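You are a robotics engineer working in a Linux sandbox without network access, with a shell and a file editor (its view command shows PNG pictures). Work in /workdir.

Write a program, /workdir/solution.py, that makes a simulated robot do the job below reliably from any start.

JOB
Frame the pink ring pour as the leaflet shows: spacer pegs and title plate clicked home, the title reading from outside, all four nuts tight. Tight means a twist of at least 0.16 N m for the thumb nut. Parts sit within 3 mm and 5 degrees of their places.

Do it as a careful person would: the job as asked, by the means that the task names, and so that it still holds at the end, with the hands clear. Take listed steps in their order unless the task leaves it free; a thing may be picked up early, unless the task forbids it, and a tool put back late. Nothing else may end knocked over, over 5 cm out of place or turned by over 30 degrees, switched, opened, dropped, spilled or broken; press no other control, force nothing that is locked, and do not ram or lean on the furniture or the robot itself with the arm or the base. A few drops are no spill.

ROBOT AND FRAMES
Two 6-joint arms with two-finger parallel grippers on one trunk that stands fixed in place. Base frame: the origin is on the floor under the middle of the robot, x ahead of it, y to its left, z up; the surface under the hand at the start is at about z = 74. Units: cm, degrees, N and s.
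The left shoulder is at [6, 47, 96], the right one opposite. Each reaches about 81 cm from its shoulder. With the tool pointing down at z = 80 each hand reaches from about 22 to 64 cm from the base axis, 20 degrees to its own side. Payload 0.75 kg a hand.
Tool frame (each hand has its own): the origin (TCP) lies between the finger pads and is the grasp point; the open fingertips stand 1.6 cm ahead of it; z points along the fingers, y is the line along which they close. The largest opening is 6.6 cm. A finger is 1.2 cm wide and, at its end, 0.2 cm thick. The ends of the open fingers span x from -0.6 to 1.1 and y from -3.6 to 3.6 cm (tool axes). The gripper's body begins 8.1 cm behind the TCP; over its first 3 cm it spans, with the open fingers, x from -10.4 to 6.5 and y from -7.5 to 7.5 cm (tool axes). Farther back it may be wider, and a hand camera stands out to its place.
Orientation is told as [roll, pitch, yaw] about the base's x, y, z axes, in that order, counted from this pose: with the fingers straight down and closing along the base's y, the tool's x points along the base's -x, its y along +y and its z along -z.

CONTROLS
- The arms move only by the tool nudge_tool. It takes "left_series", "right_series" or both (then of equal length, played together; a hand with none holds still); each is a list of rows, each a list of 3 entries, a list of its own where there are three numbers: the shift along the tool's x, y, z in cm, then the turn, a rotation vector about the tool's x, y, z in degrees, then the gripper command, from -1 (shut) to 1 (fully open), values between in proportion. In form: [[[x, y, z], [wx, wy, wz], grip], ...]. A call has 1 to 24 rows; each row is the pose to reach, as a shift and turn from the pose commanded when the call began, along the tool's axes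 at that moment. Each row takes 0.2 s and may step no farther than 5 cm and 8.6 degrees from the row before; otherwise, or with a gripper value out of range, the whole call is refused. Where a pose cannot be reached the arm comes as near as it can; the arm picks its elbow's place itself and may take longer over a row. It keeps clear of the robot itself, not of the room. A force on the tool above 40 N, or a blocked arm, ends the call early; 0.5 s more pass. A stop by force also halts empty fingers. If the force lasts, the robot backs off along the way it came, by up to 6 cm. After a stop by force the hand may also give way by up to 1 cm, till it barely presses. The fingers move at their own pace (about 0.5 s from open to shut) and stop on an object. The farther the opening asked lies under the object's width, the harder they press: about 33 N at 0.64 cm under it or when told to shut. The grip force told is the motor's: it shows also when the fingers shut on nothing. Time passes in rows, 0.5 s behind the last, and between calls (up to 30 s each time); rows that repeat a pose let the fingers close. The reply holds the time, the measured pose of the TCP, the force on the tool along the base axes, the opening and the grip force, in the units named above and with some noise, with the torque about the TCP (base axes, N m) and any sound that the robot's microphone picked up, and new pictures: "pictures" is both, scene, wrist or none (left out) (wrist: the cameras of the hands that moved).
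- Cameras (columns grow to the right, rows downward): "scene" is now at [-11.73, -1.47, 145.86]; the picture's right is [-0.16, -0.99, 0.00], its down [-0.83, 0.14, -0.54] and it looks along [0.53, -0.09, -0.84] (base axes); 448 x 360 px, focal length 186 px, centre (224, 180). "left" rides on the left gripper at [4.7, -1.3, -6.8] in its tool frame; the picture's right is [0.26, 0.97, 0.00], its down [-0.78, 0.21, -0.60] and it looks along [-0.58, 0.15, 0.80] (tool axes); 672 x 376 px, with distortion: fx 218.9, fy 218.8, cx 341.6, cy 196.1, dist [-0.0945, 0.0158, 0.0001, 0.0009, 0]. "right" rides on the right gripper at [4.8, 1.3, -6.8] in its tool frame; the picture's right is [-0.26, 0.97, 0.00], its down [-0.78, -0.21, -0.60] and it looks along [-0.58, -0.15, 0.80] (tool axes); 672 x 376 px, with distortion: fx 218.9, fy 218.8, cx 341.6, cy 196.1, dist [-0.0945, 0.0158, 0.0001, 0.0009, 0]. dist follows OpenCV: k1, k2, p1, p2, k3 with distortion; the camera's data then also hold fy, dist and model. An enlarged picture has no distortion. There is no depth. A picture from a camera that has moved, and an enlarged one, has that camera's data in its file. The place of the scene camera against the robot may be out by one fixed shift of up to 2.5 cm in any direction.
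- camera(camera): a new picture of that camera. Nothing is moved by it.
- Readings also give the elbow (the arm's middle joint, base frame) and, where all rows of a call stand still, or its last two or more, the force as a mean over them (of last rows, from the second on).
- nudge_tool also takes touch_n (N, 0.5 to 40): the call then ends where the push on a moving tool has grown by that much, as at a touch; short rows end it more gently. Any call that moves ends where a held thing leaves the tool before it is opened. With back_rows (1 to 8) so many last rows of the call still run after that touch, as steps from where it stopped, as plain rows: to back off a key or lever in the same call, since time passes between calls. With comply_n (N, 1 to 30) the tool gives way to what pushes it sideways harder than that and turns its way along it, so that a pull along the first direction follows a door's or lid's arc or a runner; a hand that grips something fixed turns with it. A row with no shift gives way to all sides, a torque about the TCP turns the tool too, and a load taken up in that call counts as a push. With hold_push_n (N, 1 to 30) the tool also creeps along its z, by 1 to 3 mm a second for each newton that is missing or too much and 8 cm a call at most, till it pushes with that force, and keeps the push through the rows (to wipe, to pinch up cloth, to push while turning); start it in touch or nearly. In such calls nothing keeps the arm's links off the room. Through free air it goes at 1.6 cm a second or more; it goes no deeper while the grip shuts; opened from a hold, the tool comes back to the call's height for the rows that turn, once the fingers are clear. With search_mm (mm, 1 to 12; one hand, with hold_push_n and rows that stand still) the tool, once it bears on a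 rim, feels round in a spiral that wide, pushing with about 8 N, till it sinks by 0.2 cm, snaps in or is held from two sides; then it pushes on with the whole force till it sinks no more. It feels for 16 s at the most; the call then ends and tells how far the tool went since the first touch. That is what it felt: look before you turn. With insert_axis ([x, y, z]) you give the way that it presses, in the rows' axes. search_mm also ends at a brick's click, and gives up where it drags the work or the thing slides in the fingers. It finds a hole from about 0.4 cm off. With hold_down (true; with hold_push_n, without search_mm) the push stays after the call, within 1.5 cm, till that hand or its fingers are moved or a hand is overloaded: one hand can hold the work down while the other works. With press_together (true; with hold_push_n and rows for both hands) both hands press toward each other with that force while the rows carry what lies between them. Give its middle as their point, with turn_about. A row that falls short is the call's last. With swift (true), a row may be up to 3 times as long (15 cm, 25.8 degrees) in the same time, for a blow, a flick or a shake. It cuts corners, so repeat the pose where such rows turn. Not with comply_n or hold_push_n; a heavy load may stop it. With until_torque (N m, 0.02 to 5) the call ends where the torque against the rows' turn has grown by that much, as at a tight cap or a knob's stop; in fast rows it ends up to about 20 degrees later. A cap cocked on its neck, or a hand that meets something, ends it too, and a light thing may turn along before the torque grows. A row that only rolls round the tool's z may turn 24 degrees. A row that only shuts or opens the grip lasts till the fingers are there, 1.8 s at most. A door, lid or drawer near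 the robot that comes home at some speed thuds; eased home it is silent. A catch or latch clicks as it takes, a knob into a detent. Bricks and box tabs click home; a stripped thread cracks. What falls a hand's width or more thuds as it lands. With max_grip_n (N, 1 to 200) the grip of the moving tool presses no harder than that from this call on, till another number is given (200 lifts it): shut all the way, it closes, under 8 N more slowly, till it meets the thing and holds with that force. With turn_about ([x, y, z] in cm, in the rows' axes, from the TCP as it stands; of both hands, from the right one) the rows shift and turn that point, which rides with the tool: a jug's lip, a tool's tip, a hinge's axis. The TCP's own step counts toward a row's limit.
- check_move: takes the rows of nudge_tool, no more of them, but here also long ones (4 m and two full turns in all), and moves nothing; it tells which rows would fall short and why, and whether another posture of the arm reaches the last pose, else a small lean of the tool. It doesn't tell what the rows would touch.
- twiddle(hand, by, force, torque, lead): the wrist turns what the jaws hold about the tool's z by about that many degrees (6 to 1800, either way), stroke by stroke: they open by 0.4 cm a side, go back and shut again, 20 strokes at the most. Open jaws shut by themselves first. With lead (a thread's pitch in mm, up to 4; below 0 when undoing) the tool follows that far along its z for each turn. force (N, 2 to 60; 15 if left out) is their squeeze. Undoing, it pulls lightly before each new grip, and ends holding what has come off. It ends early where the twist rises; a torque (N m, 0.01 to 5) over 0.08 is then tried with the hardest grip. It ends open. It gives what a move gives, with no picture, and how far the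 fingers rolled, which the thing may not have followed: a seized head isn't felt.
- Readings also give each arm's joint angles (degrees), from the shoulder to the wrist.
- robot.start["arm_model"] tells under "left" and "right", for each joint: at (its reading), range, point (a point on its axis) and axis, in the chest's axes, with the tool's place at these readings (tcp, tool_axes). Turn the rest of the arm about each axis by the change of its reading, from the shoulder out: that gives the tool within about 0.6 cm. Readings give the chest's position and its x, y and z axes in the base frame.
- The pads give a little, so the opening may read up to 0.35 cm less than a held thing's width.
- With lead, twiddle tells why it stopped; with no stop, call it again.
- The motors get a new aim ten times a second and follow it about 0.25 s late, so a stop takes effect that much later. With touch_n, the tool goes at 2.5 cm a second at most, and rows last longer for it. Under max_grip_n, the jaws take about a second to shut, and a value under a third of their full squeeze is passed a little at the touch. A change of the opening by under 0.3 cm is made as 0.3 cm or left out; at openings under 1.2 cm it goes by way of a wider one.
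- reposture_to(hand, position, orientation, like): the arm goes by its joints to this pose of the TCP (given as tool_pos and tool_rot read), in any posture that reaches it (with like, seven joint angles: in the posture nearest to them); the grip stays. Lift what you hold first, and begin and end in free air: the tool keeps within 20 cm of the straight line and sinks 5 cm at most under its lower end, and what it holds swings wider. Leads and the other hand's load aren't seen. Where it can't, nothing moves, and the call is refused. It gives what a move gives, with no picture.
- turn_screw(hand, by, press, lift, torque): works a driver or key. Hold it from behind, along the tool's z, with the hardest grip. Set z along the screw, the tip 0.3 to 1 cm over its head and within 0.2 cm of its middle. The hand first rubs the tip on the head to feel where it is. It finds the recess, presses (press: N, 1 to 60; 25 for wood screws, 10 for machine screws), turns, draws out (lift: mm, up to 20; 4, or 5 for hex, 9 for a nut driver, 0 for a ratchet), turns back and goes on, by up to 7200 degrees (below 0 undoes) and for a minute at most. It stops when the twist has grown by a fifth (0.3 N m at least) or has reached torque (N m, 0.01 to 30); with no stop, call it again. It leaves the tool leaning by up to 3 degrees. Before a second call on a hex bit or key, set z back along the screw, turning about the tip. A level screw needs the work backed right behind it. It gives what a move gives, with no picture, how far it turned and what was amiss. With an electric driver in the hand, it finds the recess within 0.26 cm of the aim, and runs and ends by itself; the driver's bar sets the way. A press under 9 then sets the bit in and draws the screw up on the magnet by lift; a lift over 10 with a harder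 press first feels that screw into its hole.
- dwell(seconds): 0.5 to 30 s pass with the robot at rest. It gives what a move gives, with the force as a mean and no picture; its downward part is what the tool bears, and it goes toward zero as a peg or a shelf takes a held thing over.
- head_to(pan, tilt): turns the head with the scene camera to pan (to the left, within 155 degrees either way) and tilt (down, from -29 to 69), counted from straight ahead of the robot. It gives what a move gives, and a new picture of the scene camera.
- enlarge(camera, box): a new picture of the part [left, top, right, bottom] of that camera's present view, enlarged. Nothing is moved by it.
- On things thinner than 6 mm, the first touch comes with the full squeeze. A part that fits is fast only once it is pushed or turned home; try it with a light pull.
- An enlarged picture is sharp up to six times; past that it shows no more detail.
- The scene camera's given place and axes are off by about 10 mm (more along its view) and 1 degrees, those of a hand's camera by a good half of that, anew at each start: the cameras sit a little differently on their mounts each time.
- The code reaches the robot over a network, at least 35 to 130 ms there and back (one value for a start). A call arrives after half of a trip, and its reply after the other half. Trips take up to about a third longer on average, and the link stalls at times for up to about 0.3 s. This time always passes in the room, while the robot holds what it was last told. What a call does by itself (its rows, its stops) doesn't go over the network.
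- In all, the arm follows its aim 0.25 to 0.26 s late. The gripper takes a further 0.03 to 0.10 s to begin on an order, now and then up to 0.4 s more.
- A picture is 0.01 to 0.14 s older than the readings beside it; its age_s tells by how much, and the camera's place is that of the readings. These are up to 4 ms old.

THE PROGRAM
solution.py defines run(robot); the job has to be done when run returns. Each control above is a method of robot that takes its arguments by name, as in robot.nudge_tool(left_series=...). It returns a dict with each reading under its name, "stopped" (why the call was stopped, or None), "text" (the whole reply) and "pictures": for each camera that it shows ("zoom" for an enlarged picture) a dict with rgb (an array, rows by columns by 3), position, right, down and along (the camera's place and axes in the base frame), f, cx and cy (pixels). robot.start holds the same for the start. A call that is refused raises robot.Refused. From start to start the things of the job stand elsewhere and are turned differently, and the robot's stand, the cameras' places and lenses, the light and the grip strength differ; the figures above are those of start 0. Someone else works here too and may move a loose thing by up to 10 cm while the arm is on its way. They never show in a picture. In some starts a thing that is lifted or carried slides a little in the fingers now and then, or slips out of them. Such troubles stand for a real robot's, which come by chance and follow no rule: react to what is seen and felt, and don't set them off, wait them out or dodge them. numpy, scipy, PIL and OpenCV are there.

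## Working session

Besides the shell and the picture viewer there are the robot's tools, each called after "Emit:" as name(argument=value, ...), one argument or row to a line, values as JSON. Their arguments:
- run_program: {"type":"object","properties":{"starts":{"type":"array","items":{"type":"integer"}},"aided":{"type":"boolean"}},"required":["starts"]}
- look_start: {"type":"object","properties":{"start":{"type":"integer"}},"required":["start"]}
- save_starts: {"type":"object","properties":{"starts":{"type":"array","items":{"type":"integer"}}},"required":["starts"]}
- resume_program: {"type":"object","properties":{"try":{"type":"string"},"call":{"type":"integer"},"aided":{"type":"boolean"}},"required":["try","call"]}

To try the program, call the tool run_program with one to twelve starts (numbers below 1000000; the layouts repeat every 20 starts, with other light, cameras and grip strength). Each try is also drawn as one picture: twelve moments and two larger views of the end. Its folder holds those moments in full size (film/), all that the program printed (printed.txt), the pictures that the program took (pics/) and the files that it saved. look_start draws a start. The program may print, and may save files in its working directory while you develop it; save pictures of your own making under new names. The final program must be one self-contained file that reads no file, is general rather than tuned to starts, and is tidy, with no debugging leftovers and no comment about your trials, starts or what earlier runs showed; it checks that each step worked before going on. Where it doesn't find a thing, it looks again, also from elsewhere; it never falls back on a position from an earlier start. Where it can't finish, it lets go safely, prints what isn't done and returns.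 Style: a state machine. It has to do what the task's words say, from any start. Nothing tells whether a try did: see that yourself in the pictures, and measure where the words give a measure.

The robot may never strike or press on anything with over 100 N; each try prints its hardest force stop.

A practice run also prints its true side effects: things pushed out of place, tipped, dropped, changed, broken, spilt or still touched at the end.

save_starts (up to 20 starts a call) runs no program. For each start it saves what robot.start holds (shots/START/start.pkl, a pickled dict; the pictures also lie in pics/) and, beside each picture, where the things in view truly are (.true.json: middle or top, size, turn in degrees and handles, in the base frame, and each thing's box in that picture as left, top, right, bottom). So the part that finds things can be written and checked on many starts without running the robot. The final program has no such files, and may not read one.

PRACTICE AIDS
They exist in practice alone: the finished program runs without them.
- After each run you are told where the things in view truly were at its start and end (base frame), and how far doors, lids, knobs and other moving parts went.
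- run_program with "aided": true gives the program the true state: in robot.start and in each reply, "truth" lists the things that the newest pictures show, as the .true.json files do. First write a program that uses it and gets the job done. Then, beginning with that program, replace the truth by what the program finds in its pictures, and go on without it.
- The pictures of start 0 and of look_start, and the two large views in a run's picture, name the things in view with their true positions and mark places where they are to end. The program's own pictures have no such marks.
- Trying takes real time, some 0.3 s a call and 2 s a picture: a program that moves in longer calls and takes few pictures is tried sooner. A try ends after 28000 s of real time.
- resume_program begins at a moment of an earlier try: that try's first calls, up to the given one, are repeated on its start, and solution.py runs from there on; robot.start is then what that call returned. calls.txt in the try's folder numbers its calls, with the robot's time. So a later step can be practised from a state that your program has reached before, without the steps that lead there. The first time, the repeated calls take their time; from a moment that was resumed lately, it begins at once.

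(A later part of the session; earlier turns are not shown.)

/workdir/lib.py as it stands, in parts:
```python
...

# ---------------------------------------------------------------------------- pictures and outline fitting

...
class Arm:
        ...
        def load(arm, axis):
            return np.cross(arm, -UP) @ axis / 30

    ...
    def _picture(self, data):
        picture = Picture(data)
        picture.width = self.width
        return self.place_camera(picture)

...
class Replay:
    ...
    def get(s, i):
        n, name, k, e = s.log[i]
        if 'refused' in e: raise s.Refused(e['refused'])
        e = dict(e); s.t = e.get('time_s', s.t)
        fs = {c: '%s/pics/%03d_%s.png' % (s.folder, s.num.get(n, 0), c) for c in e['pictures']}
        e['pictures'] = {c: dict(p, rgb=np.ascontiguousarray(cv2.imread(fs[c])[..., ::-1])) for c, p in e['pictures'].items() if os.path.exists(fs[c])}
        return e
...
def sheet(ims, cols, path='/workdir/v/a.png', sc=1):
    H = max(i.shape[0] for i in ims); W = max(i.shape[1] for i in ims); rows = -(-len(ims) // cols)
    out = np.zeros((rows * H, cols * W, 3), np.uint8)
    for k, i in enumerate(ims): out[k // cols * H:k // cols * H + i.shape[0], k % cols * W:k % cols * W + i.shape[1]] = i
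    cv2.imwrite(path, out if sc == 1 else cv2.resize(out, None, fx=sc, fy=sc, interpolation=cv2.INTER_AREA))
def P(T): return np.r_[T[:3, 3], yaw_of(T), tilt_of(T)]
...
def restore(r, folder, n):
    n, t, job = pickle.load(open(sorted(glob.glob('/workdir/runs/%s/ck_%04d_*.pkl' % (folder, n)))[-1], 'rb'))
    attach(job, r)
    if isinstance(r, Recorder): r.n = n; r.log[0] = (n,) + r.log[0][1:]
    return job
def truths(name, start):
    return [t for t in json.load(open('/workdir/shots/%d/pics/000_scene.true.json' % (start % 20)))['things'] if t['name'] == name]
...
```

```bash
cd /workdir; head -90 runs/030_start8/out.txt | cut -c1-200; ls runs/030_start8/pics | tr '\n' ' '
```

```text
[ 46.37   2.27  75.65 -87.21   0.  ] []
way 3.596984433522211 right [ -2.5    0.     1.85   0.   180.     0.  ] 0.8524590163934426
  taken      #336 tip [ 46.13 -12.46  77.71] miss [-0.05 -0.02 -0.38] rot [-0.2   0.23 -0.1 ] F [-0.1  0.2 -5. ] w 2.32
inhand [-0.07 -0.02  0.22 -0.45  1.1   0.15] 0.9655172413793104 0.9354838709677419 frame [ 0.    0.   -0.07 -0.03  0.09  0.  ]
  n 3 [-0.19 -0.05  4.8  -0.19 -0.08  4.73] [ 4.3  5.8 -2.5]
  n 3 [-0.01 -0.02  4.69 -0.01  0.03  4.78] [-0.6 -1.3  0.8]
  n 3 [0.07 0.05 4.3  0.07 0.1  4.46] [0.3 0.5 0.8]
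  n 3 [-0.   -0.04  3.96 -0.    0.02  4.05] [-1.3 -1.1  1. ]
   head [ 0.17 -0.16  3.72  0.17  0.05  3.88] 0.9358974358974359 0.9312406576980568
  n 7 [-0.06 -0.02  2.87 -0.06 -0.06  2.86] [-2.7 -3.3  0.9]
  n 7 [0.04 0.07 1.93 0.04 0.05 1.95] [0.2 0.4 1.6]
  n 6 [0.03 0.08 0.93 0.03 0.04 0.95] [-0.3 -1.   1.3]
  n 6 [ 0.    0.04 -0.02  0.    0.01 -0.04] [-1.4 -1.3  4. ]
True
seated [ 0.08 -0.18 -0.19  0.08 -0.13  0.05] 0.9512195121951219
== #351 502s r2
[ 46.43   2.18  75.65 -86.71   0.  ] []
way 2.939297194037118 right [ -2.5   -0.     1.85   0.   180.     0.  ] 0.9465648854961832
  taken      #360 tip [ 46.01 -18.12  77.96] miss [-0.17 -0.1  -0.14] rot [-0.27  0.6   0.02] F [-0.3  0.5 -4.8] w 2.32
inhand [-0.06  0.07  0.12  2.38  0.52  0.47] 0.8923076923076924 0.7923076923076923 frame [ 0.    0.    0.05 -0.11  0.43  0.  ]
  n 3 [-0.05 -0.13  3.28 -0.05 -0.04  3.22] [ 6.4  8.2 -1.5]
  n 3 [ 0.1   0.01  3.12  0.1  -0.07  3.2 ] [1.4 2.  0.3]
  n 3 [-0.02  0.08  2.85 -0.02  0.    2.83] [-0.5 -2.4  0.9]
  n 3 [-0.    0.08  2.73 -0.    0.    2.71] [0.  1.4 1. ]
   head [-0.08 -0.09  2.54 -0.08  0.02  2.87] 0.8475836431226765 0.6137281292059219
  n 8 [ 0.04  0.04  1.61  0.04 -0.02  1.6 ] [0.6 0.5 0.2]
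  n 6 [-0.05  0.08  0.57 -0.05  0.07  0.52] [-0.6 -1.4  1.4]
  n 7 [-0.04  0.06 -0.07 -0.04  0.06 -0.12] [-3.1 -3.6  6.6]
True
seated [ 0.01  0.01  0.01  0.01 -0.03 -0.04] 0.8470588235294118
== #374 534s r3
[ 44.37   0.46  75.65 179.87   0.  ] []
[  44.02   -0.08   75.65 -179.79    0.  ]
way 2.0035045570899377 right [ -2.5   -0.     1.85   0.   180.     0.  ] 0.9565217391304348
  taken      #404 tip [ 46.06 -29.43  78.03] miss [-0.04 -0.15 -0.01] rot [-0.58  0.36 -0.2 ] F [-0.4  0.3 -4.9] w 2.30
inhand [ 0.12  0.03  0.86 -6.65  0.99  0.61] 0.9833333333333333 0.9024390243902439 frame [ 0.    0.   -0.01  0.1  -0.09  0.  ]
  n 4 [-0.06 -0.01  4.17 -0.06 -0.01  4.13] [ 5.2  6.  -3.5]
  n 3 [-0.19  0.04  3.54 -0.19  0.07  3.42] [-0.3  0.   1.9]
  n 3 [ 0.13 -0.06  3.08  0.13  0.03  3.26] [1.6 1.  2.1]
  n 3 [ 0.08 -0.07  2.88  0.07 -0.19  2.93] [-2.7 -2.2  3.3]
  n 3 [0.05 0.16 2.61 0.05 0.01 2.6 ] [-2.1 -0.5  1.7]
  n 3 [0.01 0.14 2.58 0.01 0.09 2.52] [-2.7 -0.9  1. ]
  n 3 [0.01 0.14 2.55 0.01 0.09 2.49] [0.  1.1 1. ]
  n 3 [0.02 0.12 2.54 0.02 0.04 2.52] [-1.4  1.5  1.3]
  n 3 [0.02 0.11 2.54 0.02 0.06 2.52] [1.3 3.3 1.7]
  n 3 [0.01 0.11 2.53 0.01 0.06 2.51] [1.3 2.6 0.9]
  n 3 [0.01 0.08 2.52 0.01 0.07 2.49] [3.6 5.9 1.2]
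   head [-0.55 -0.03  2.62 -0.55 -0.08  2.43] 0.5584415584415584 0.9035846724351051
  n 7 [0.02 0.12 2.09 0.02 0.15 2.14] [-0.1  3.   2.9]
False
inhand [-0.    0.01  0.03  0.12 -0.04 -0.14] 0.9836065573770492 0.879746835443038 frame [ 0.    0.   -0.08 -0.03 -0.1  -0.  ]
  n 3 [ 0.08 -0.01  3.44  0.08  0.02  3.4 ] [-0.5 -0.1  0.9]
  n 3 [ 0.14  0.03  3.1   0.14 -0.    3.17] [2.1 1.8 3.6]
  n 3 [ 0.11  0.07  3.03  0.11 -0.03  3.03] [1.3 0.4 3.7]
  n 3 [ 0.04 -0.06  2.62  0.04 -0.09  2.51] [0.7 0.1 2.9]
  n 3 [ 0.04 -0.04  2.61  0.04 -0.1   2.5 ] [ 0.5 -0.3  3.1]
  n 3 [ 0.04 -0.01  2.59  0.04 -0.07  2.41] [0.6 0.  2.2]
   head [-0.33 -0.15  2.56 -0.33  0.03  2.26] 0.5424836601307189 0.8839712918660287
  n 7 [0.05 0.04 2.32 0.05 0.02 2.14] [-1.6 -2.   9.3]
False
inhand [-0.    0.03  0.01 -0.24  0.47  0.48] 0.9830508474576272 0.8633540372670807 frame [ 0.    0.   -0.09  0.02 -0.07  0.  ]
  n 3 [ 0.26  0.07  3.3   0.26 -0.    3.37] [-0.6 -0.4  2.8]
  n 3 [ 0.06  0.04  2.93  0.06 -0.03  2.9 ] [0.1 0.1 1. ]
  n 3 [ 0.01  0.04  2.67  0.01 -0.03  2.57] [1.7 0.2 0.9]
   head [ 0.13  0.07  2.76  0.12 -0.24  2.41] 0.3716216216216216 0.8317191283292978
  n 8 [0.02 0.02 1.8  0.02 0.07 1.69] [-0.7 -0.7  3.4]
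  n 6 [0.08 0.07 1.32 0.08 0.13 1.24] [-0.7 -1.9  7.4]
  n 4 [0.1  0.08 1.31 0.1  0.17 1.23] [-3.2 -5.1 13.1]
  n 18 [0.13 0.06 1.26 0.13 0.19 1.28] [-1.4 -3.9 15.3]
  n 3 [0.14 0.06 1.26 0.14 0.19 1.28] [-1.7 -4.1 15.8]
  n 18 [0.15 0.05 1.2  0.15 0.26 1.3 ] [ 0.4 -2.1 14.1]
  n 3 [0.16 0.05 1.2  0.16 0.26 1.3 ] [ 0.6 -2.  14.5]
  n 18 [0.19 0.04 1.14 0.19 0.28 1.23] [-1.8 -4.1 13.5]
False
seated [-0.03 -0.09  0.77 -0.03 -0.39  0.4 ] 0.6938775510204082
== #447 650s r4
[ 43.83  -0.11  75.65 179.9    0.  ] [ 34.01  -9.89  79.65 179.9    0.  ] []
3.6649639541572427 [ 39.79 -35.58  75.23  -3.96  17.1 ] 0.9473684210526315
in hand [ 0.21 -0.06  0.9 ] 177.5952776336327 0.7959183673469388 0.7272727272727273
== #463 675s nuthover
[ 0.03 -0.03  1.15 -0.26 -0.19 -0.08]
[ 0.04 -0.1   0.44 -0.26 -0.1   0.04] [ 0.2 -1.3  6.5]
== #469 681s nuton
    #470 744s twiddle: fingers rolled: 161.0 | strokes: 3 | stopped: the grip shut on nothing
[   0.39   -0.09   -0.5    -5.13    4.93 -179.28] [-1.6 -0.6  4.1] [ 53.67  35.12  88.92   0.44  57.3  174.03]
    #473 746s twiddle: fingers rolled: 0.0 | strokes: 0 | stopped: the jaws are shut, and hold nothing
[   0.35   -0.09   -0.46   -4.33    4.94 -179.21] [-5.3 -4.8  1.9] [ 53.39  35.13  88.82   1.02  57.46 173.35]
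    #476 806s twiddle: fingers rolled: 161.0 | strokes: 3
[  0.15  -0.33  -0.45   2.75  -6.37 179.2 ] [-1.4 -1.9  0.5] [ 52.79  36.13  86.91   2.07  59.35 173.53]
    #479 874s twiddle: fingers rolled: 160.0 | strokes: 2 | stopped: the grip shut on nothing
376_left.json 376_left.png 380_right.json 380_right.png 389_right.json 389_right.png 394_zoom.json 394_zoom.png 403_right.json 403_right.png 405_right.json 405_right.png 414_right.json 414_right.png 419_zoom.json 419_zoom.png 427_right.json 427_right.png 430_left.json 430_left.png 439_left.json 439_left.png 441_left.json 441_left.png 443_left.json 443_left.png 447_left.json 447_left.png 451_right.json 451_right.png 461_right.json 461_right.png 473_zoom.json 473_zoom.png 476_right.json 476_right.png 484_zoom.json 484_zoom.png 487_right.json 487_right.png 491_zoom.json 491_zoom.png 503_right.json 503_right.png 506_right.json 506_right.png 507_zoom.json 507_zoom.png 509_right.json 509_right.png 510_zoom.json 510_zoom.png 519_right.json 519_right.png 520_zoom.json 520_zoom.png 525_right.json 525_right.png 526_zoom.json 526_zoom.png 529_right.json 529_right.png 530_zoom.json 530_zoom.png 532_right.json 532_right.png 533_zoom.json 533_zoom.png 536_right.json 536_right.png 537_zoom.json 537_zoom.png 540_right.json 540_right.png 541_zoom.json 541_zoom.png 
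```

```bash
cd /workdir; cat > an9.py <<'E'
from lib import *
r=Replay('runs/030_start8'); job=restore(r,'030_start8',374); a=job.right
ims=[]
for i,(n,name,k,e) in enumerate(r.log):
    if name=='camera' and 374<n<448 and k['camera']=='right':
        d=r.get(i); a.width=[x for x in r.log[:i] if 'right_width' in x[3]][-1][3]['right_width']
        p=a._picture(d['pictures']['right']); im=p.rgb[...,::-1].copy(); cv2.putText(im,str(n),(5,20),0,.7,(0,255,255),2); ims.append(im); print(n,a.width,P(p.tool))
sheet(ims[-6:],3)
E
python3 an9.py
```

```text
397 3.22 [ 46.65 -29.03  83.97 179.89 179.4 ]
406 2.3 [  41.53   -9.67   82.73 -179.34  179.71]
421 2.32 [ 41.66 -10.15  81.75 179.89 173.45]
431 2.3 [ 41.7  -10.3   81.57 179.45 173.56]
447 3.22 [ 40.94 -10.68  83.52 179.91 173.23]
```

View /workdir/v/a.png

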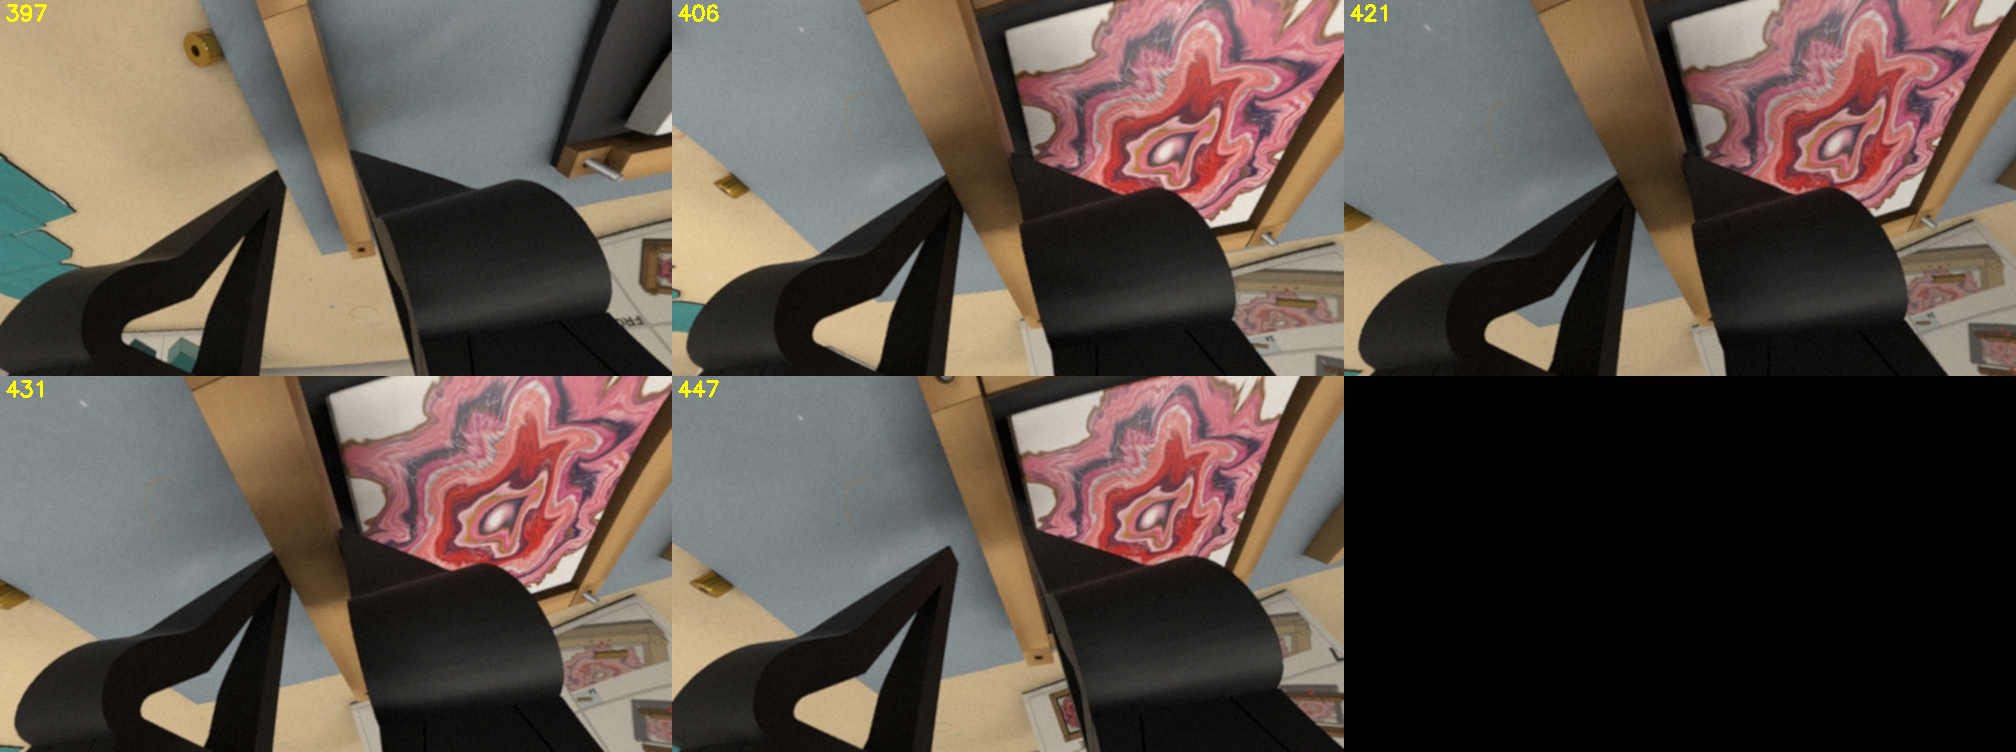

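View /workdir/runs/033_start8/film.png

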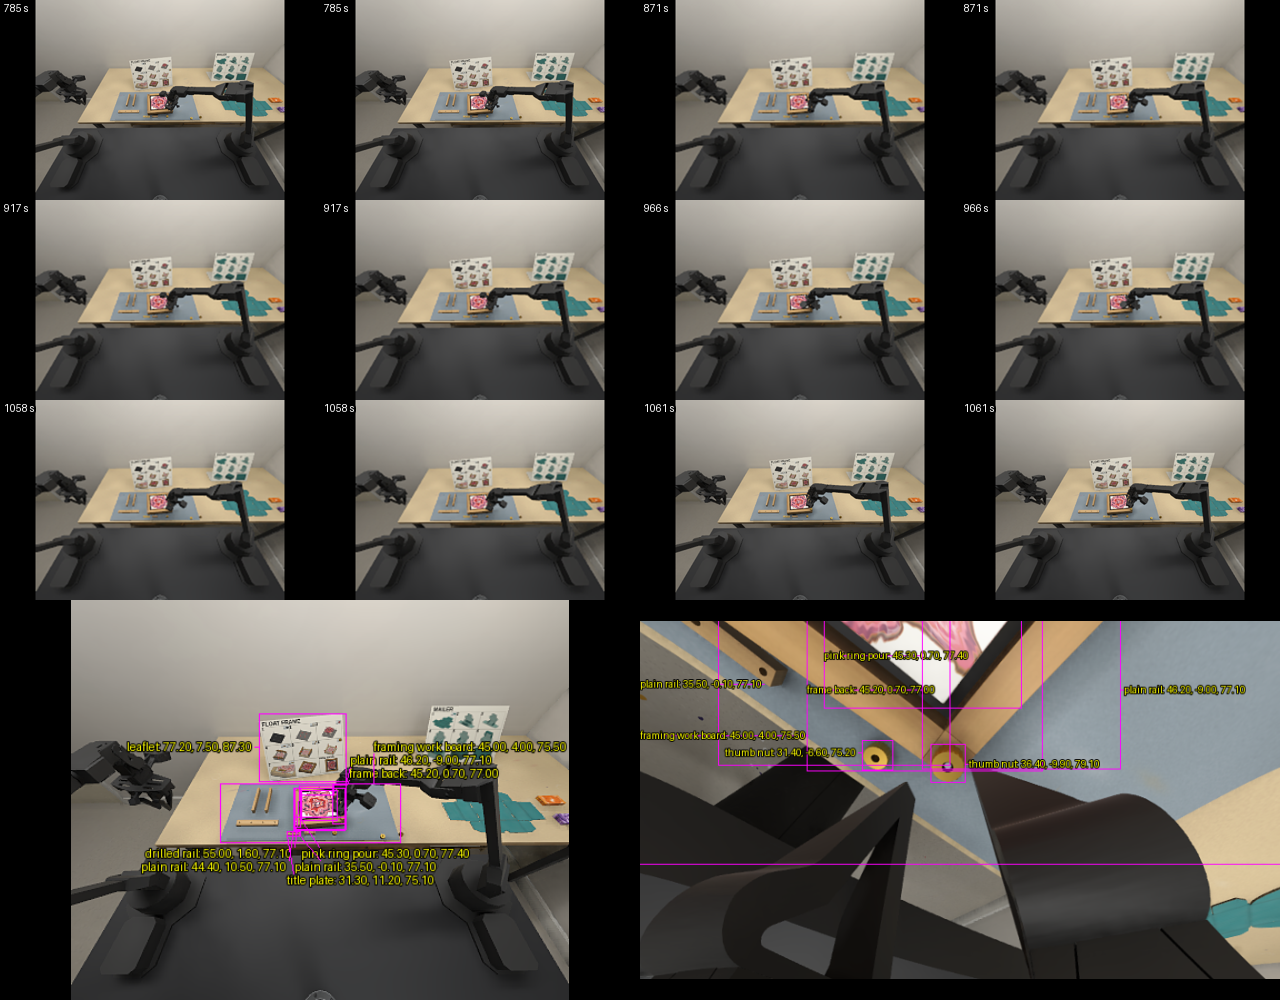

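```bash
cd /workdir; for r in 023_start8 024_start8 026_start8 027_start8; do echo "#### $r"; cat runs/$r/solution.py | tail -n +3; done; cat runs/026_start8/out.txt; nproc; free -g
```

```text
#### 023_start8
def fit_peg(job,seat,tag):
    b,h=job.bench,job.hands
    pegs=[t for t in b.loose if t.kind is PEGS]
    t0=time.time()
    opts=[(h.best_way(t,b.back@seat.pose),t) for t in pegs]; print([o[0] and (o[0].arm.name,round(o[0].cost,1)) for o in opts],time.time()-t0)
    way,thing=min([o for o in opts if o[0]],key=lambda o:o[0].cost); views=[]
    for k in range(3):
        way.arm.set_opening(way.width+SPARE)
        h.inspect(way.arm,thing,way.pick@shift(z=-6),views); print(' seen',P(thing.pose),h.fit.quality); keep(tag+'a%d'%k,overlay(h.fit,len(views)-1))
        old=way; way=h.best_way(thing,b.back@seat.pose)
        if way.arm is old.arm and np.linalg.norm(turn_of(inverse(old.pick)@way.pick))<20: break
    a=way.arm; print(' way',way.cost,'lean',tilt_of(inverse(thing.pose)@way.pick@pose(TOOL_DOWN)))
    h.take(way,thing); pred=h.held
    S=h.hover(a,way.target,1.7); print(' held',twist_of(inverse(pred)@h.held),h.fit.quality,b.fit.quality); keep(tag+'b',overlay(h.fit))
    tip=apply(h.held,(0,0,-1.5))
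    h.bring(a,S,1.15); a.settle(tip,0.05); print(' hover',twist_of(inverse(S)@a.tool()@h.held))
    h.bring(a,S,0.4,0.25,3); print(' in',twist_of(inverse(S)@a.tool()@h.held),a.force)
    a.heard.clear()
    for F in(5,10,14,18,22):
        a.push(-F*UP,tip); print(' push',F,twist_of(inverse(S)@a.tool()@h.held),a.force,a.heard)
        if a.heard: break
    h.let_go(a)
    t=Thing(PEGS,S); f=examine(t,[h.view(a,t)],()); print(' seated',twist_of(inverse(S)@f.pose),f.quality); keep(tag+'c',overlay(f))
    b.fill(seat)
def main(robot):
    job=Job(robot); job.prepare(); checkpoint(job,'cal')
    b=job.bench; print(P(inverse(b.back)@b.board))
    b.survey(); print([(t.kind.name,t.pose[:2,3]) for t in b.loose])
    for i,seat in enumerate(PEG_SEATS):
        try: fit_peg(job,seat,str(i))
        except ValueError as e: print('no way',e)
        checkpoint(job,'peg%d'%i)
def run(robot): harness(robot, main)
#### 024_start8
def edgewise(y,z,pitch,flip,width=6.6):
    c,s=np.cos(np.radians(pitch)),np.sin(np.radians(pitch))
    Z=np.array([0,-c,-s]); Y=flip*np.array([0,-s,c]); R=np.stack([np.cross(Y,Z),Y,Z],1)
    return pose(R,np.array([0,y,z])-R@(TIP-[0,flip*width/2,0]))
def main(robot):
    job=restore(robot,'023_start8',170); b,h,a=job.bench,job.hands,job.left
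    a.resync()
    thing=[t for t in b.loose if t.kind is PAINTINGS][0]
    a.set_opening(6.6)
    a.travel(thing.pose@holding((0,3,12),-20),CARRY_HEIGHT,rest=3)
    w=a.look(); f=Fit([w],PAINTING,slide_to_edges(w,PAINTING,thing.pose,14),(1,1,.3,1,1,3)); print(P(thing.pose),P(f.pose),f.quality); keep('a',overlay(f))
    T=levelled(f.pose,f.pose[2,3]); thing.pose=T
    for flip in(1,-1): print(flip,a.backward(T@edgewise(5.4,-.9,19,flip)),a.backward(b.back@edgewise(6,1,19,flip)))
    flip=max((1,-1),key=lambda s:a.slack(T@edgewise(5.4,-.9,19,s)))
    a.travel(T@edgewise(9.6,2,22,flip),88,rest=1); a.move(T@edgewise(9.2,-.85,20,flip),1,rest=2); a.settle(); say(a,'pre')
    keep('b',drawn(a.look(),[(PAINTING,T)]))
    a.move(T@edgewise(5.2,-.9,20,flip),0.8,rest=2); say(a,'in')
    keep('c',drawn(a.look(),[(PAINTING,T)]))
    for wd in(5.2,3.8,2.6,0): a.open_to(wd); say(a,'close')
    ov=lambda:job.overview.look(b.board,(-14,-14),(16,40))
    pivot=shift(0,-3.6,0); G=T@pivot@twist([0,0,0,12,0,0])@inverse(pivot)
    w=a.look(); f=Fit([w],PAINTING,G,(1,1,1,5,3,3),(20,12,8,5,3,2)); print('gripped',twist_of(inverse(G)@f.pose),f.quality); keep('d',overlay(f)); keep('d2',drawn(ov(),[(PAINTING,f.pose)]))
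    held=inverse(w.tool)@f.pose
    a.move(shift(z=4.8)@a.goal,0.8,rest=3); say(a,'lifted')
    w=a.look(); f=Fit([w],PAINTING,w.tool@held,(1,1,1,5,3,3),(20,12,8,5,3,2)); print('lifted',twist_of(inverse(w.tool@held)@f.pose),f.quality,P(f.pose)); keep('e',overlay(f)); keep('e2',drawn(ov(),[(PAINTING,f.pose)]))
    job.held=inverse(w.tool)@f.pose; job.flip=flip
    checkpoint(job,'lifted')
def run(robot): harness(robot, main)
#### 026_start8
def edgewise(y,z,pitch,flip,width=6.6):
    c,s=np.cos(np.radians(pitch)),np.sin(np.radians(pitch))
    Z=np.array([0,-c,-s]); Y=flip*np.array([0,-s,c]); R=np.stack([np.cross(Y,Z),Y,Z],1)
    return pose(R,np.array([0,y,z])-R@(TIP-[0,flip*width/2,0]))
def main(robot):
    job=restore(robot,'025_start8',199); b,h,a=job.bench,job.hands,job.left
    held,flip=job.held,job.flip
    ov=lambda:job.overview.look(b.board,(-14,-14),(16,24))
    def tilted(t,z): return shift(0,-5.45,.8+z)@twist([0,0,0,t,0,0])@shift(0,5.55,0)
    def meas(tag,guess):
        o=ov(); o.blockers=[(hand_solids(a.width),a.tool())]
        f2=Fit([o],PAINTING,guess,(1,1,.5,4,1,3),(12,8,5,3,2)); g2=Fit([o],SLAB+STUDS,b.back,(1,1,.05,.3,.3,2),others=[(PAINTING,f2.pose)])
        rel=inverse(g2.pose)@f2.pose; print(tag,'pivot',apply(rel,(0,-5.55,0)),turn_of(rel),f2.quality,g2.quality); keep(tag,overlay(f2)); return f2.pose
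    w=a.look(); f=Fit([w],PAINTING,w.tool@held,(1,1,1,5,3,3),(12,8,5,3,2))
    g=Fit([w],b.frame(),b.back,(1,1,1,1,1,1),others=[(PAINTING,f.pose)]); 
    held=inverse(w.tool)@f.pose; G=meas('a',f.pose)
    t=twist_of(inverse(b.back)@a.tool()@held)[3]
    a.move(b.back@tilted(t,1.6)@inverse(held),1,rest=2); a.settle(apply(held,(0,-4.25,0)),spin_tolerance=9); say(a,'hover2'); G=meas('b',a.tool()@held)
    a.move(b.back@tilted(t,0)@inverse(held),0.3,rest=2); say(a,'down'); G=meas('c',a.tool()@held)
    d=apply(b.back@tilted(12,0),(0,5.5,.9))-apply(b.back@tilted(t,0),(0,5.5,.9)); print(d)
    a.move(shift(*d)@a.goal,0.3,rest=2); say(a,'flatter'); G=meas('d',b.back@tilted(14,0))
    checkpoint(job,'low')
    for wd in(2.4,3.2,4.2,5.4,6.6): a.open_to(wd); say(a,'open')
    G=meas('e',b.back@tilted(5,0))
    print(apply(inverse(b.back)@a.tool(),TIP-[0,flip*3.3,0]))
    a.move(b.back@edgewise(6.2,0.5,23,flip),0.3,rest=2); say(a,'low'); G=meas('f',b.back@tilted(2,0))
    a.move(b.back@edgewise(7.2,0.4,26,flip),0.4,rest=0); a.move(b.back@edgewise(8.6,0.5,33,flip),0.4,rest=2); say(a,'out'); keep('g',a.look().rgb[...,::-1])
    a.move(b.back@edgewise(9.6,7,33,flip),1.5,rest=1)
    a.travel(b.back@holding((0,2,14),-20),CARRY_HEIGHT,rest=3)
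    w=a.look(); goal=b.back@PAINTING_SEAT.pose
    f=Fit([w],PAINTING,goal,(1,1,1,3,3,3),(12,8,5,3,2)); g=Fit([w],SLAB+STUDS,b.back,(1,1,1,1,1,1),others=[(PAINTING,f.pose)]); print('placed',twist_of(inverse(g.pose@PAINTING_SEAT.pose)@f.pose),f.quality,g.quality); keep('h',overlay(f))
    b.loose=[t for t in b.loose if t.kind is not PAINTINGS]; b.fill(PAINTING_SEAT); a.park(); meas('i',goal)
    checkpoint(job,'painting')
def run(robot): harness(robot, main)
#### 027_start8
def rail(job,seat,tag):
    b,h=job.bench,job.hands
    thing=min([t for t in b.loose if t.kind is seat.kind],key=lambda t:-t.pose[1,3])
    way=h.fetch(thing,b.back@seat.pose); a=way.arm; print('way',way.cost,a.name,twist_of(inverse(thing.pose)@way.pick@shift(*TIP)),h.fit.quality); keep(tag+'a',overlay(h.fit)); say(a,'taken')
    top=STUD_TOP-seat.kind.shape[1].low[2]
    h0=h.held; S=h.hover(a,way.target,top+.8); print('inhand',twist_of(inverse(h0)@h.held),h.fit.quality,b.fit.quality,'frame',twist_of(inverse(b.back)@b.seen_back)); keep(tag+'b',overlay(h.fit)); keep(tag+'c',overlay(b.fit))
    def ends(S,T): return apply(inverse(S)@T,[(-9.8,0,0),(9.8,0,0)]).ravel()
    def head():
        o=job.overview.look(b.back,(-13,-13),(16,13)); o.blockers=[(hand_solids(a.width),a.tool())]
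        f=Fit([o],thing.kind.shape,a.tool()@h.held,(1,1,.1,1,1,3),(12,8,5,3,2)); g=Fit([o],b.frame(),b.back,(1,1,.05,.3,.3,2),others=[(thing.kind.shape,f.pose)])
        print('   head',ends(g.pose@inverse(b.back)@way.target,f.pose),f.quality,g.quality); return f
    def wrist():
        w=a.look(); f=Fit([w],thing.kind.shape,w.tool@h.held,(.3,.3,.3,5,5,3),(8,5,3,2)); g=Fit([w],b.frame(),b.back,(1,1,.1,.3,.3,2),others=[(thing.kind.shape,f.pose)])
        print('   wrist',ends(g.pose@inverse(b.back)@way.target,f.pose),f.quality,g.quality,'arm',ends(S,a.tool()@h.held)); return f
    h.bring(a,S,top+.45); a.settle(apply(h.held,(0,0,0)),0.05,0.25); say(a,'settled'); wrist(); keep(tag+'d',overlay(head()))
    checkpoint(job,tag+'hover')
    h.bring(a,S,top-1.0,.25); say(a,'engaged'); wrist()
    h.bring(a,S,-.2,.4); say(a,'down'); keep(tag+'e',overlay(wrist()))
    h.let_go(a); b.fill(seat)
    w=a.look(); f=Fit([w],thing.kind.shape,S,(.3,.3,.3,3,3,3)); print('seated',ends(S,f.pose),f.quality); keep(tag+'f',overlay(f))
    checkpoint(job,tag)
def main(robot):
    job=restore(robot,'026_start8',225); b,h=job.bench,job.hands
    print([(t.kind.name,P(t.pose)) for t in b.loose])
    rail(job,LOWER_SEATS[0],'r1')
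def run(robot): harness(robot, main)
a pivot [ 0.32 -5.42  2.23] [19.13 -0.25  2.6 ] 0.9952380952380953 0.9561128526645768
  hover2     #203 tip [46.72  7.87 82.39] miss [-0.06  0.06  0.  ] rot [-0.69 -0.42  0.17] F [ 0.9 -2.6 -0.4] w 1.73
b pivot [ 0.24 -5.48  2.47] [18.54 -0.46  2.61] 0.995260663507109 0.9625
  down       #205 tip [46.81  7.83 81.04] miss [0.04 0.02 0.26] rot [-0.84 -0.54  0.09] F [-4.8  1.5  2. ] w 1.73
c pivot [ 0.34 -5.53  1.1 ] [18.35 -0.59  2.51] 0.9952830188679245 0.9525222551928784
[ 0.    0.51 -1.37]
  flatter    #207 tip [46.74  7.89 80.35] miss [-0.04 -0.43  0.93] rot [-1.5  -0.98 -0.32] F [-4.2  1.   5. ] w 1.73
d pivot [ 0.17 -5.6   0.69] [16.79 -0.9   1.88] 0.9952830188679245 0.9428571428571428
== #208 297s low
  open       #209 tip [46.96  8.33 79.79] miss [0.18 0.02 0.37] rot [-1.1  -0.58  0.01] F [-4.2  1.4  3. ] w 2.44
  open       #210 tip [47.03  8.33 79.83] miss [0.25 0.01 0.41] rot [-1.28 -1.09  0.1 ] F [-1.6 -0.6  1.2] w 3.24
  open       #211 tip [46.95  8.35 79.76] miss [0.17 0.04 0.34] rot [-0.99 -1.08 -0.18] F [-4.1  1.1  2.1] w 4.26
  open       #212 tip [46.99  8.35 79.78] miss [0.21 0.03 0.36] rot [-1.18 -1.09  0.01] F [-0.9  0.9  1.5] w 5.36
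  open       #213 tip [47.09  8.34 79.81] miss [0.31 0.02 0.39] rot [-1.28 -1.09  0.2 ] F [-0.4  0.6  1.4] w 6.55
e pivot [-0.   -5.64  0.84] [ 2.59 -0.79  0.1 ] 1.0 0.9485714285714286
[0.38 5.6  1.03]
  low        #215 tip [46.78  8.7  79.39] miss [-0.02  0.01  0.2 ] rot [-1.12 -0.53 -0.3 ] F [ 0.  -0.3 -4.6] w 6.55
f pivot [ 0.02 -5.55  0.82] [ 1.09 -0.85  0.19] 1.0 0.9572649572649573
  out        #218 tip [46.61 10.86 79.13] miss [-0.19  0.27  0.21] rot [-0.83  0.11 -0.  ] F [ 4.7 -1.9 -3.7] w 6.55
placed [ 0.    0.01  0.07 -0.23 -0.46  0.08] 1.0 1.0
i pivot [ 0.01 -5.54  0.85] [-0.36 -0.42  0.03] 1.0 0.9453681710213777
== #225 322s painting
2
               total        used        free      shared  buff/cache   available
Mem:               3           0           3           0           0           3
Swap:              0           0           0
```

```bash
cd /workdir; cat > an10.py <<'E'
from lib import *
import json
out=[]
for f in sorted(glob.glob('runs/0*/pics/*_zoom.json')):
    run=f.split('/')[1]; s=int(run.split('start')[1]); d=json.load(open(f))
    if 'position' not in d: continue
    c=np.array(truths('title plate',s)[0]['centre']) if truths('title plate',s) else None
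    if c is None: continue
    v=c-np.array(d['position']); dist=np.linalg.norm(v); z=v@np.array(d['along'])
    if z<=0: continue
    u=np.array([v@np.array(d['right']),v@np.array(d['down'])])/z*d['f']+[d['cx'],d['cy']]
    if dist<30 and 0<u[0]<700 and 0<u[1]<540: out.append((dist,f,u))
for o in sorted(out,key=lambda o:o[0])[:30]: print(o)
E
python3 an10.py
```

```text
(np.float64(14.001492777557695), 'runs/014_start10/pics/096_zoom.json', array([294.98, 137.67]))
(np.float64(14.266411602081305), 'runs/014_start2/pics/105_zoom.json', array([349.09, 161.14]))
(np.float64(14.283882525420045), 'runs/014_start10/pics/093_zoom.json', array([296.63, 171.24]))
(np.float64(14.36929017035985), 'runs/014_start10/pics/106_zoom.json', array([329.8 , 171.87]))
(np.float64(14.47819394814146), 'runs/014_start2/pics/101_zoom.json', array([337.36, 196.58]))
(np.float64(14.666676515148218), 'runs/014_start2/pics/114_zoom.json', array([370.45, 207.99]))
(np.float64(14.898459651923751), 'runs/014_start10/pics/101_zoom.json', array([364.27, 153.45]))
(np.float64(15.570834916599695), 'runs/014_start2/pics/109_zoom.json', array([334.09, 215.22]))
(np.float64(17.892886854837048), 'runs/014_start10/pics/145_zoom.json', array([598.98,  35.79]))
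(np.float64(19.142168111266813), 'runs/014_start10/pics/075_zoom.json', array([ 29.77, 208.84]))
(np.float64(27.934390990318725), 'runs/007_start1/pics/016_zoom.json', array([522.46, 214.32]))
(np.float64(27.94348761339572), 'runs/007_start1/pics/015_zoom.json', array([352.93, 199.89]))
(np.float64(27.983513003195295), 'runs/007_start1/pics/010_zoom.json', array([  4.19, 426.65]))
(np.float64(27.983513003195295), 'runs/007_start1/pics/011_zoom.json', array([173.56, 222.9 ]))
```

```bash
cd /workdir; python3 -c "
import cv2
from lib import *
fs=['runs/014_start10/pics/096_zoom','runs/014_start2/pics/105_zoom','runs/014_start10/pics/106_zoom','runs/014_start2/pics/114_zoom','runs/007_start1/pics/015_zoom','runs/014_start2/pics/109_zoom']
sheet([cv2.imread(f+'.png') for f in fs],3)
"
```

```text
(no output)
```

View /workdir/v/a.png

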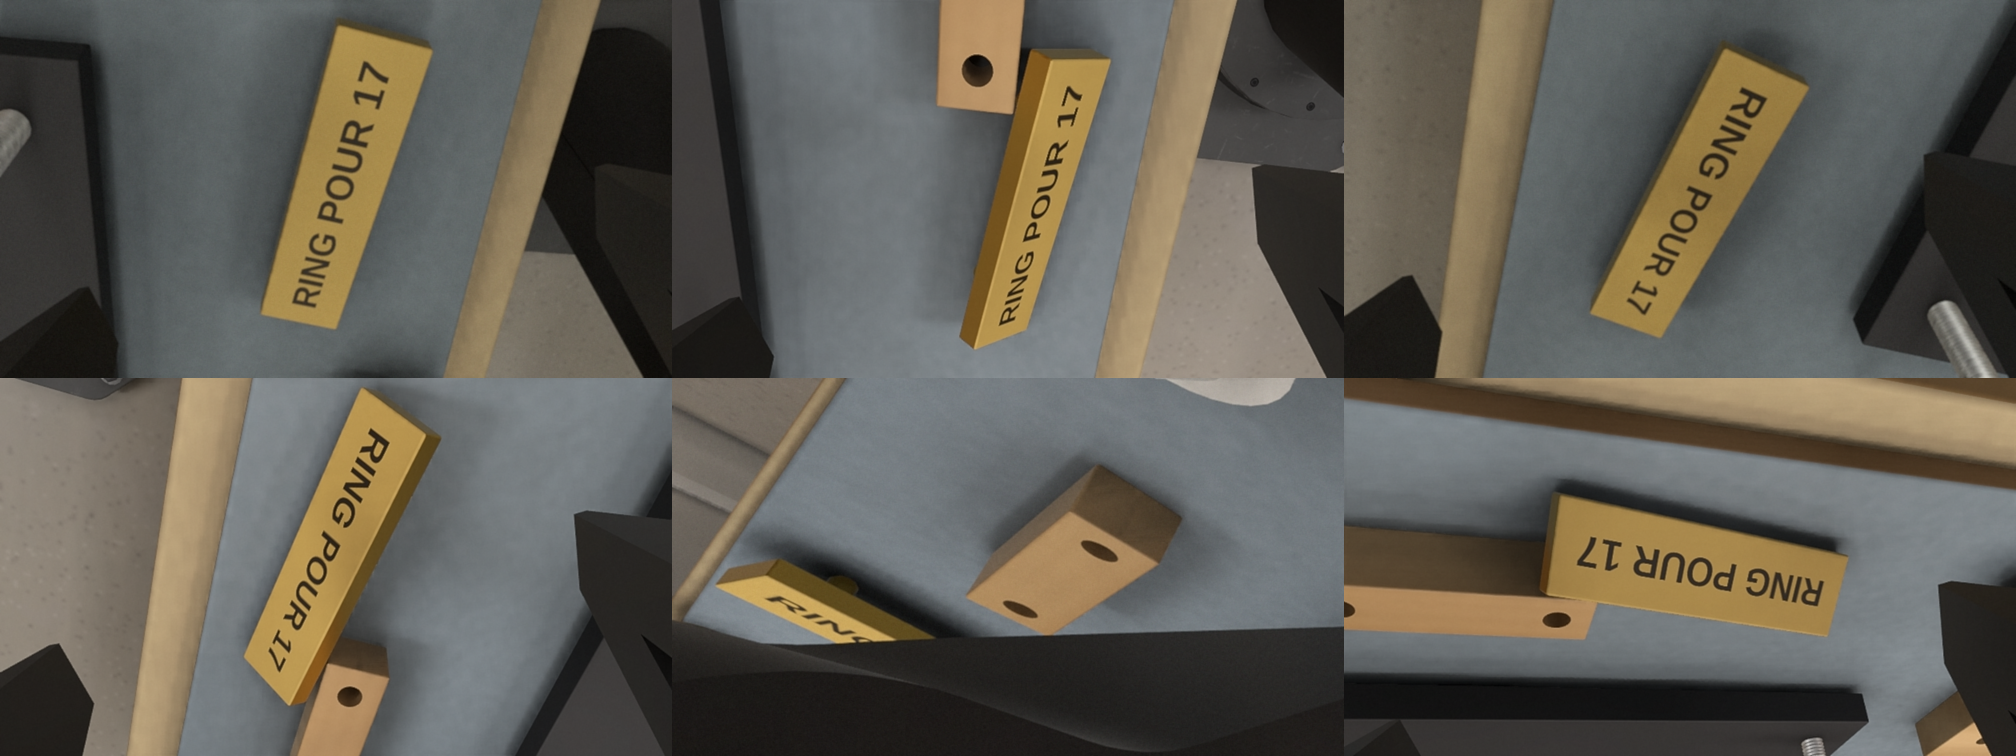

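```bash
cd /workdir; cat > an10.py <<'E'
from lib import *
im=cv2.imread('runs/014_start10/pics/096_zoom.png')
# corners: top-left, top-right, bottom-right, bottom-left as read
src=np.float32([(262,313),(337,25),(432,48),(336,329)])
W,H=580,158
M=cv2.getPerspectiveTransform(src,np.float32([(0,0),(W,0),(W,H),(0,H)]))
r=cv2.warpPerspective(im,M,(W,H),flags=cv2.INTER_CUBIC); cv2.imwrite('v/b.png',r)
g=r.mean(-1); ink=g<0.7*np.median(g); ink[:20]=ink[-20:]=0; ink[:,:15]=ink[:,-15:]=0
ys,xs=np.nonzero(ink); print(xs.min(),xs.max(),ys.min(),ys.max())
crop=g[79-35:79+35,290-250:290+250].astype(np.float32); s=cv2.resize(crop,(100,7),interpolation=cv2.INTER_AREA)
for row in s: print(''.join('#' if v<0.76*np.median(g) else '.' for v in row))
E
python3 an10.py
```

```text
42 536 54 104
....................................................................................................
########...##..###...##...#######.......#######....######...###....##..########.......###....######.
##.....##..##..####..##..##.....#.......##....##.###....###.###....##..##....##......#.##........##.
########...##..#..##.##..##...####......########.##......##.###....##..########........##.......##..
##...###...##..#...####..##.....##......##.......###....###.###....##..##..###.........##......##...
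##.....##..##..#....###...########......##.........#######...#######...##....##......######...##....
....................................................................................................
```

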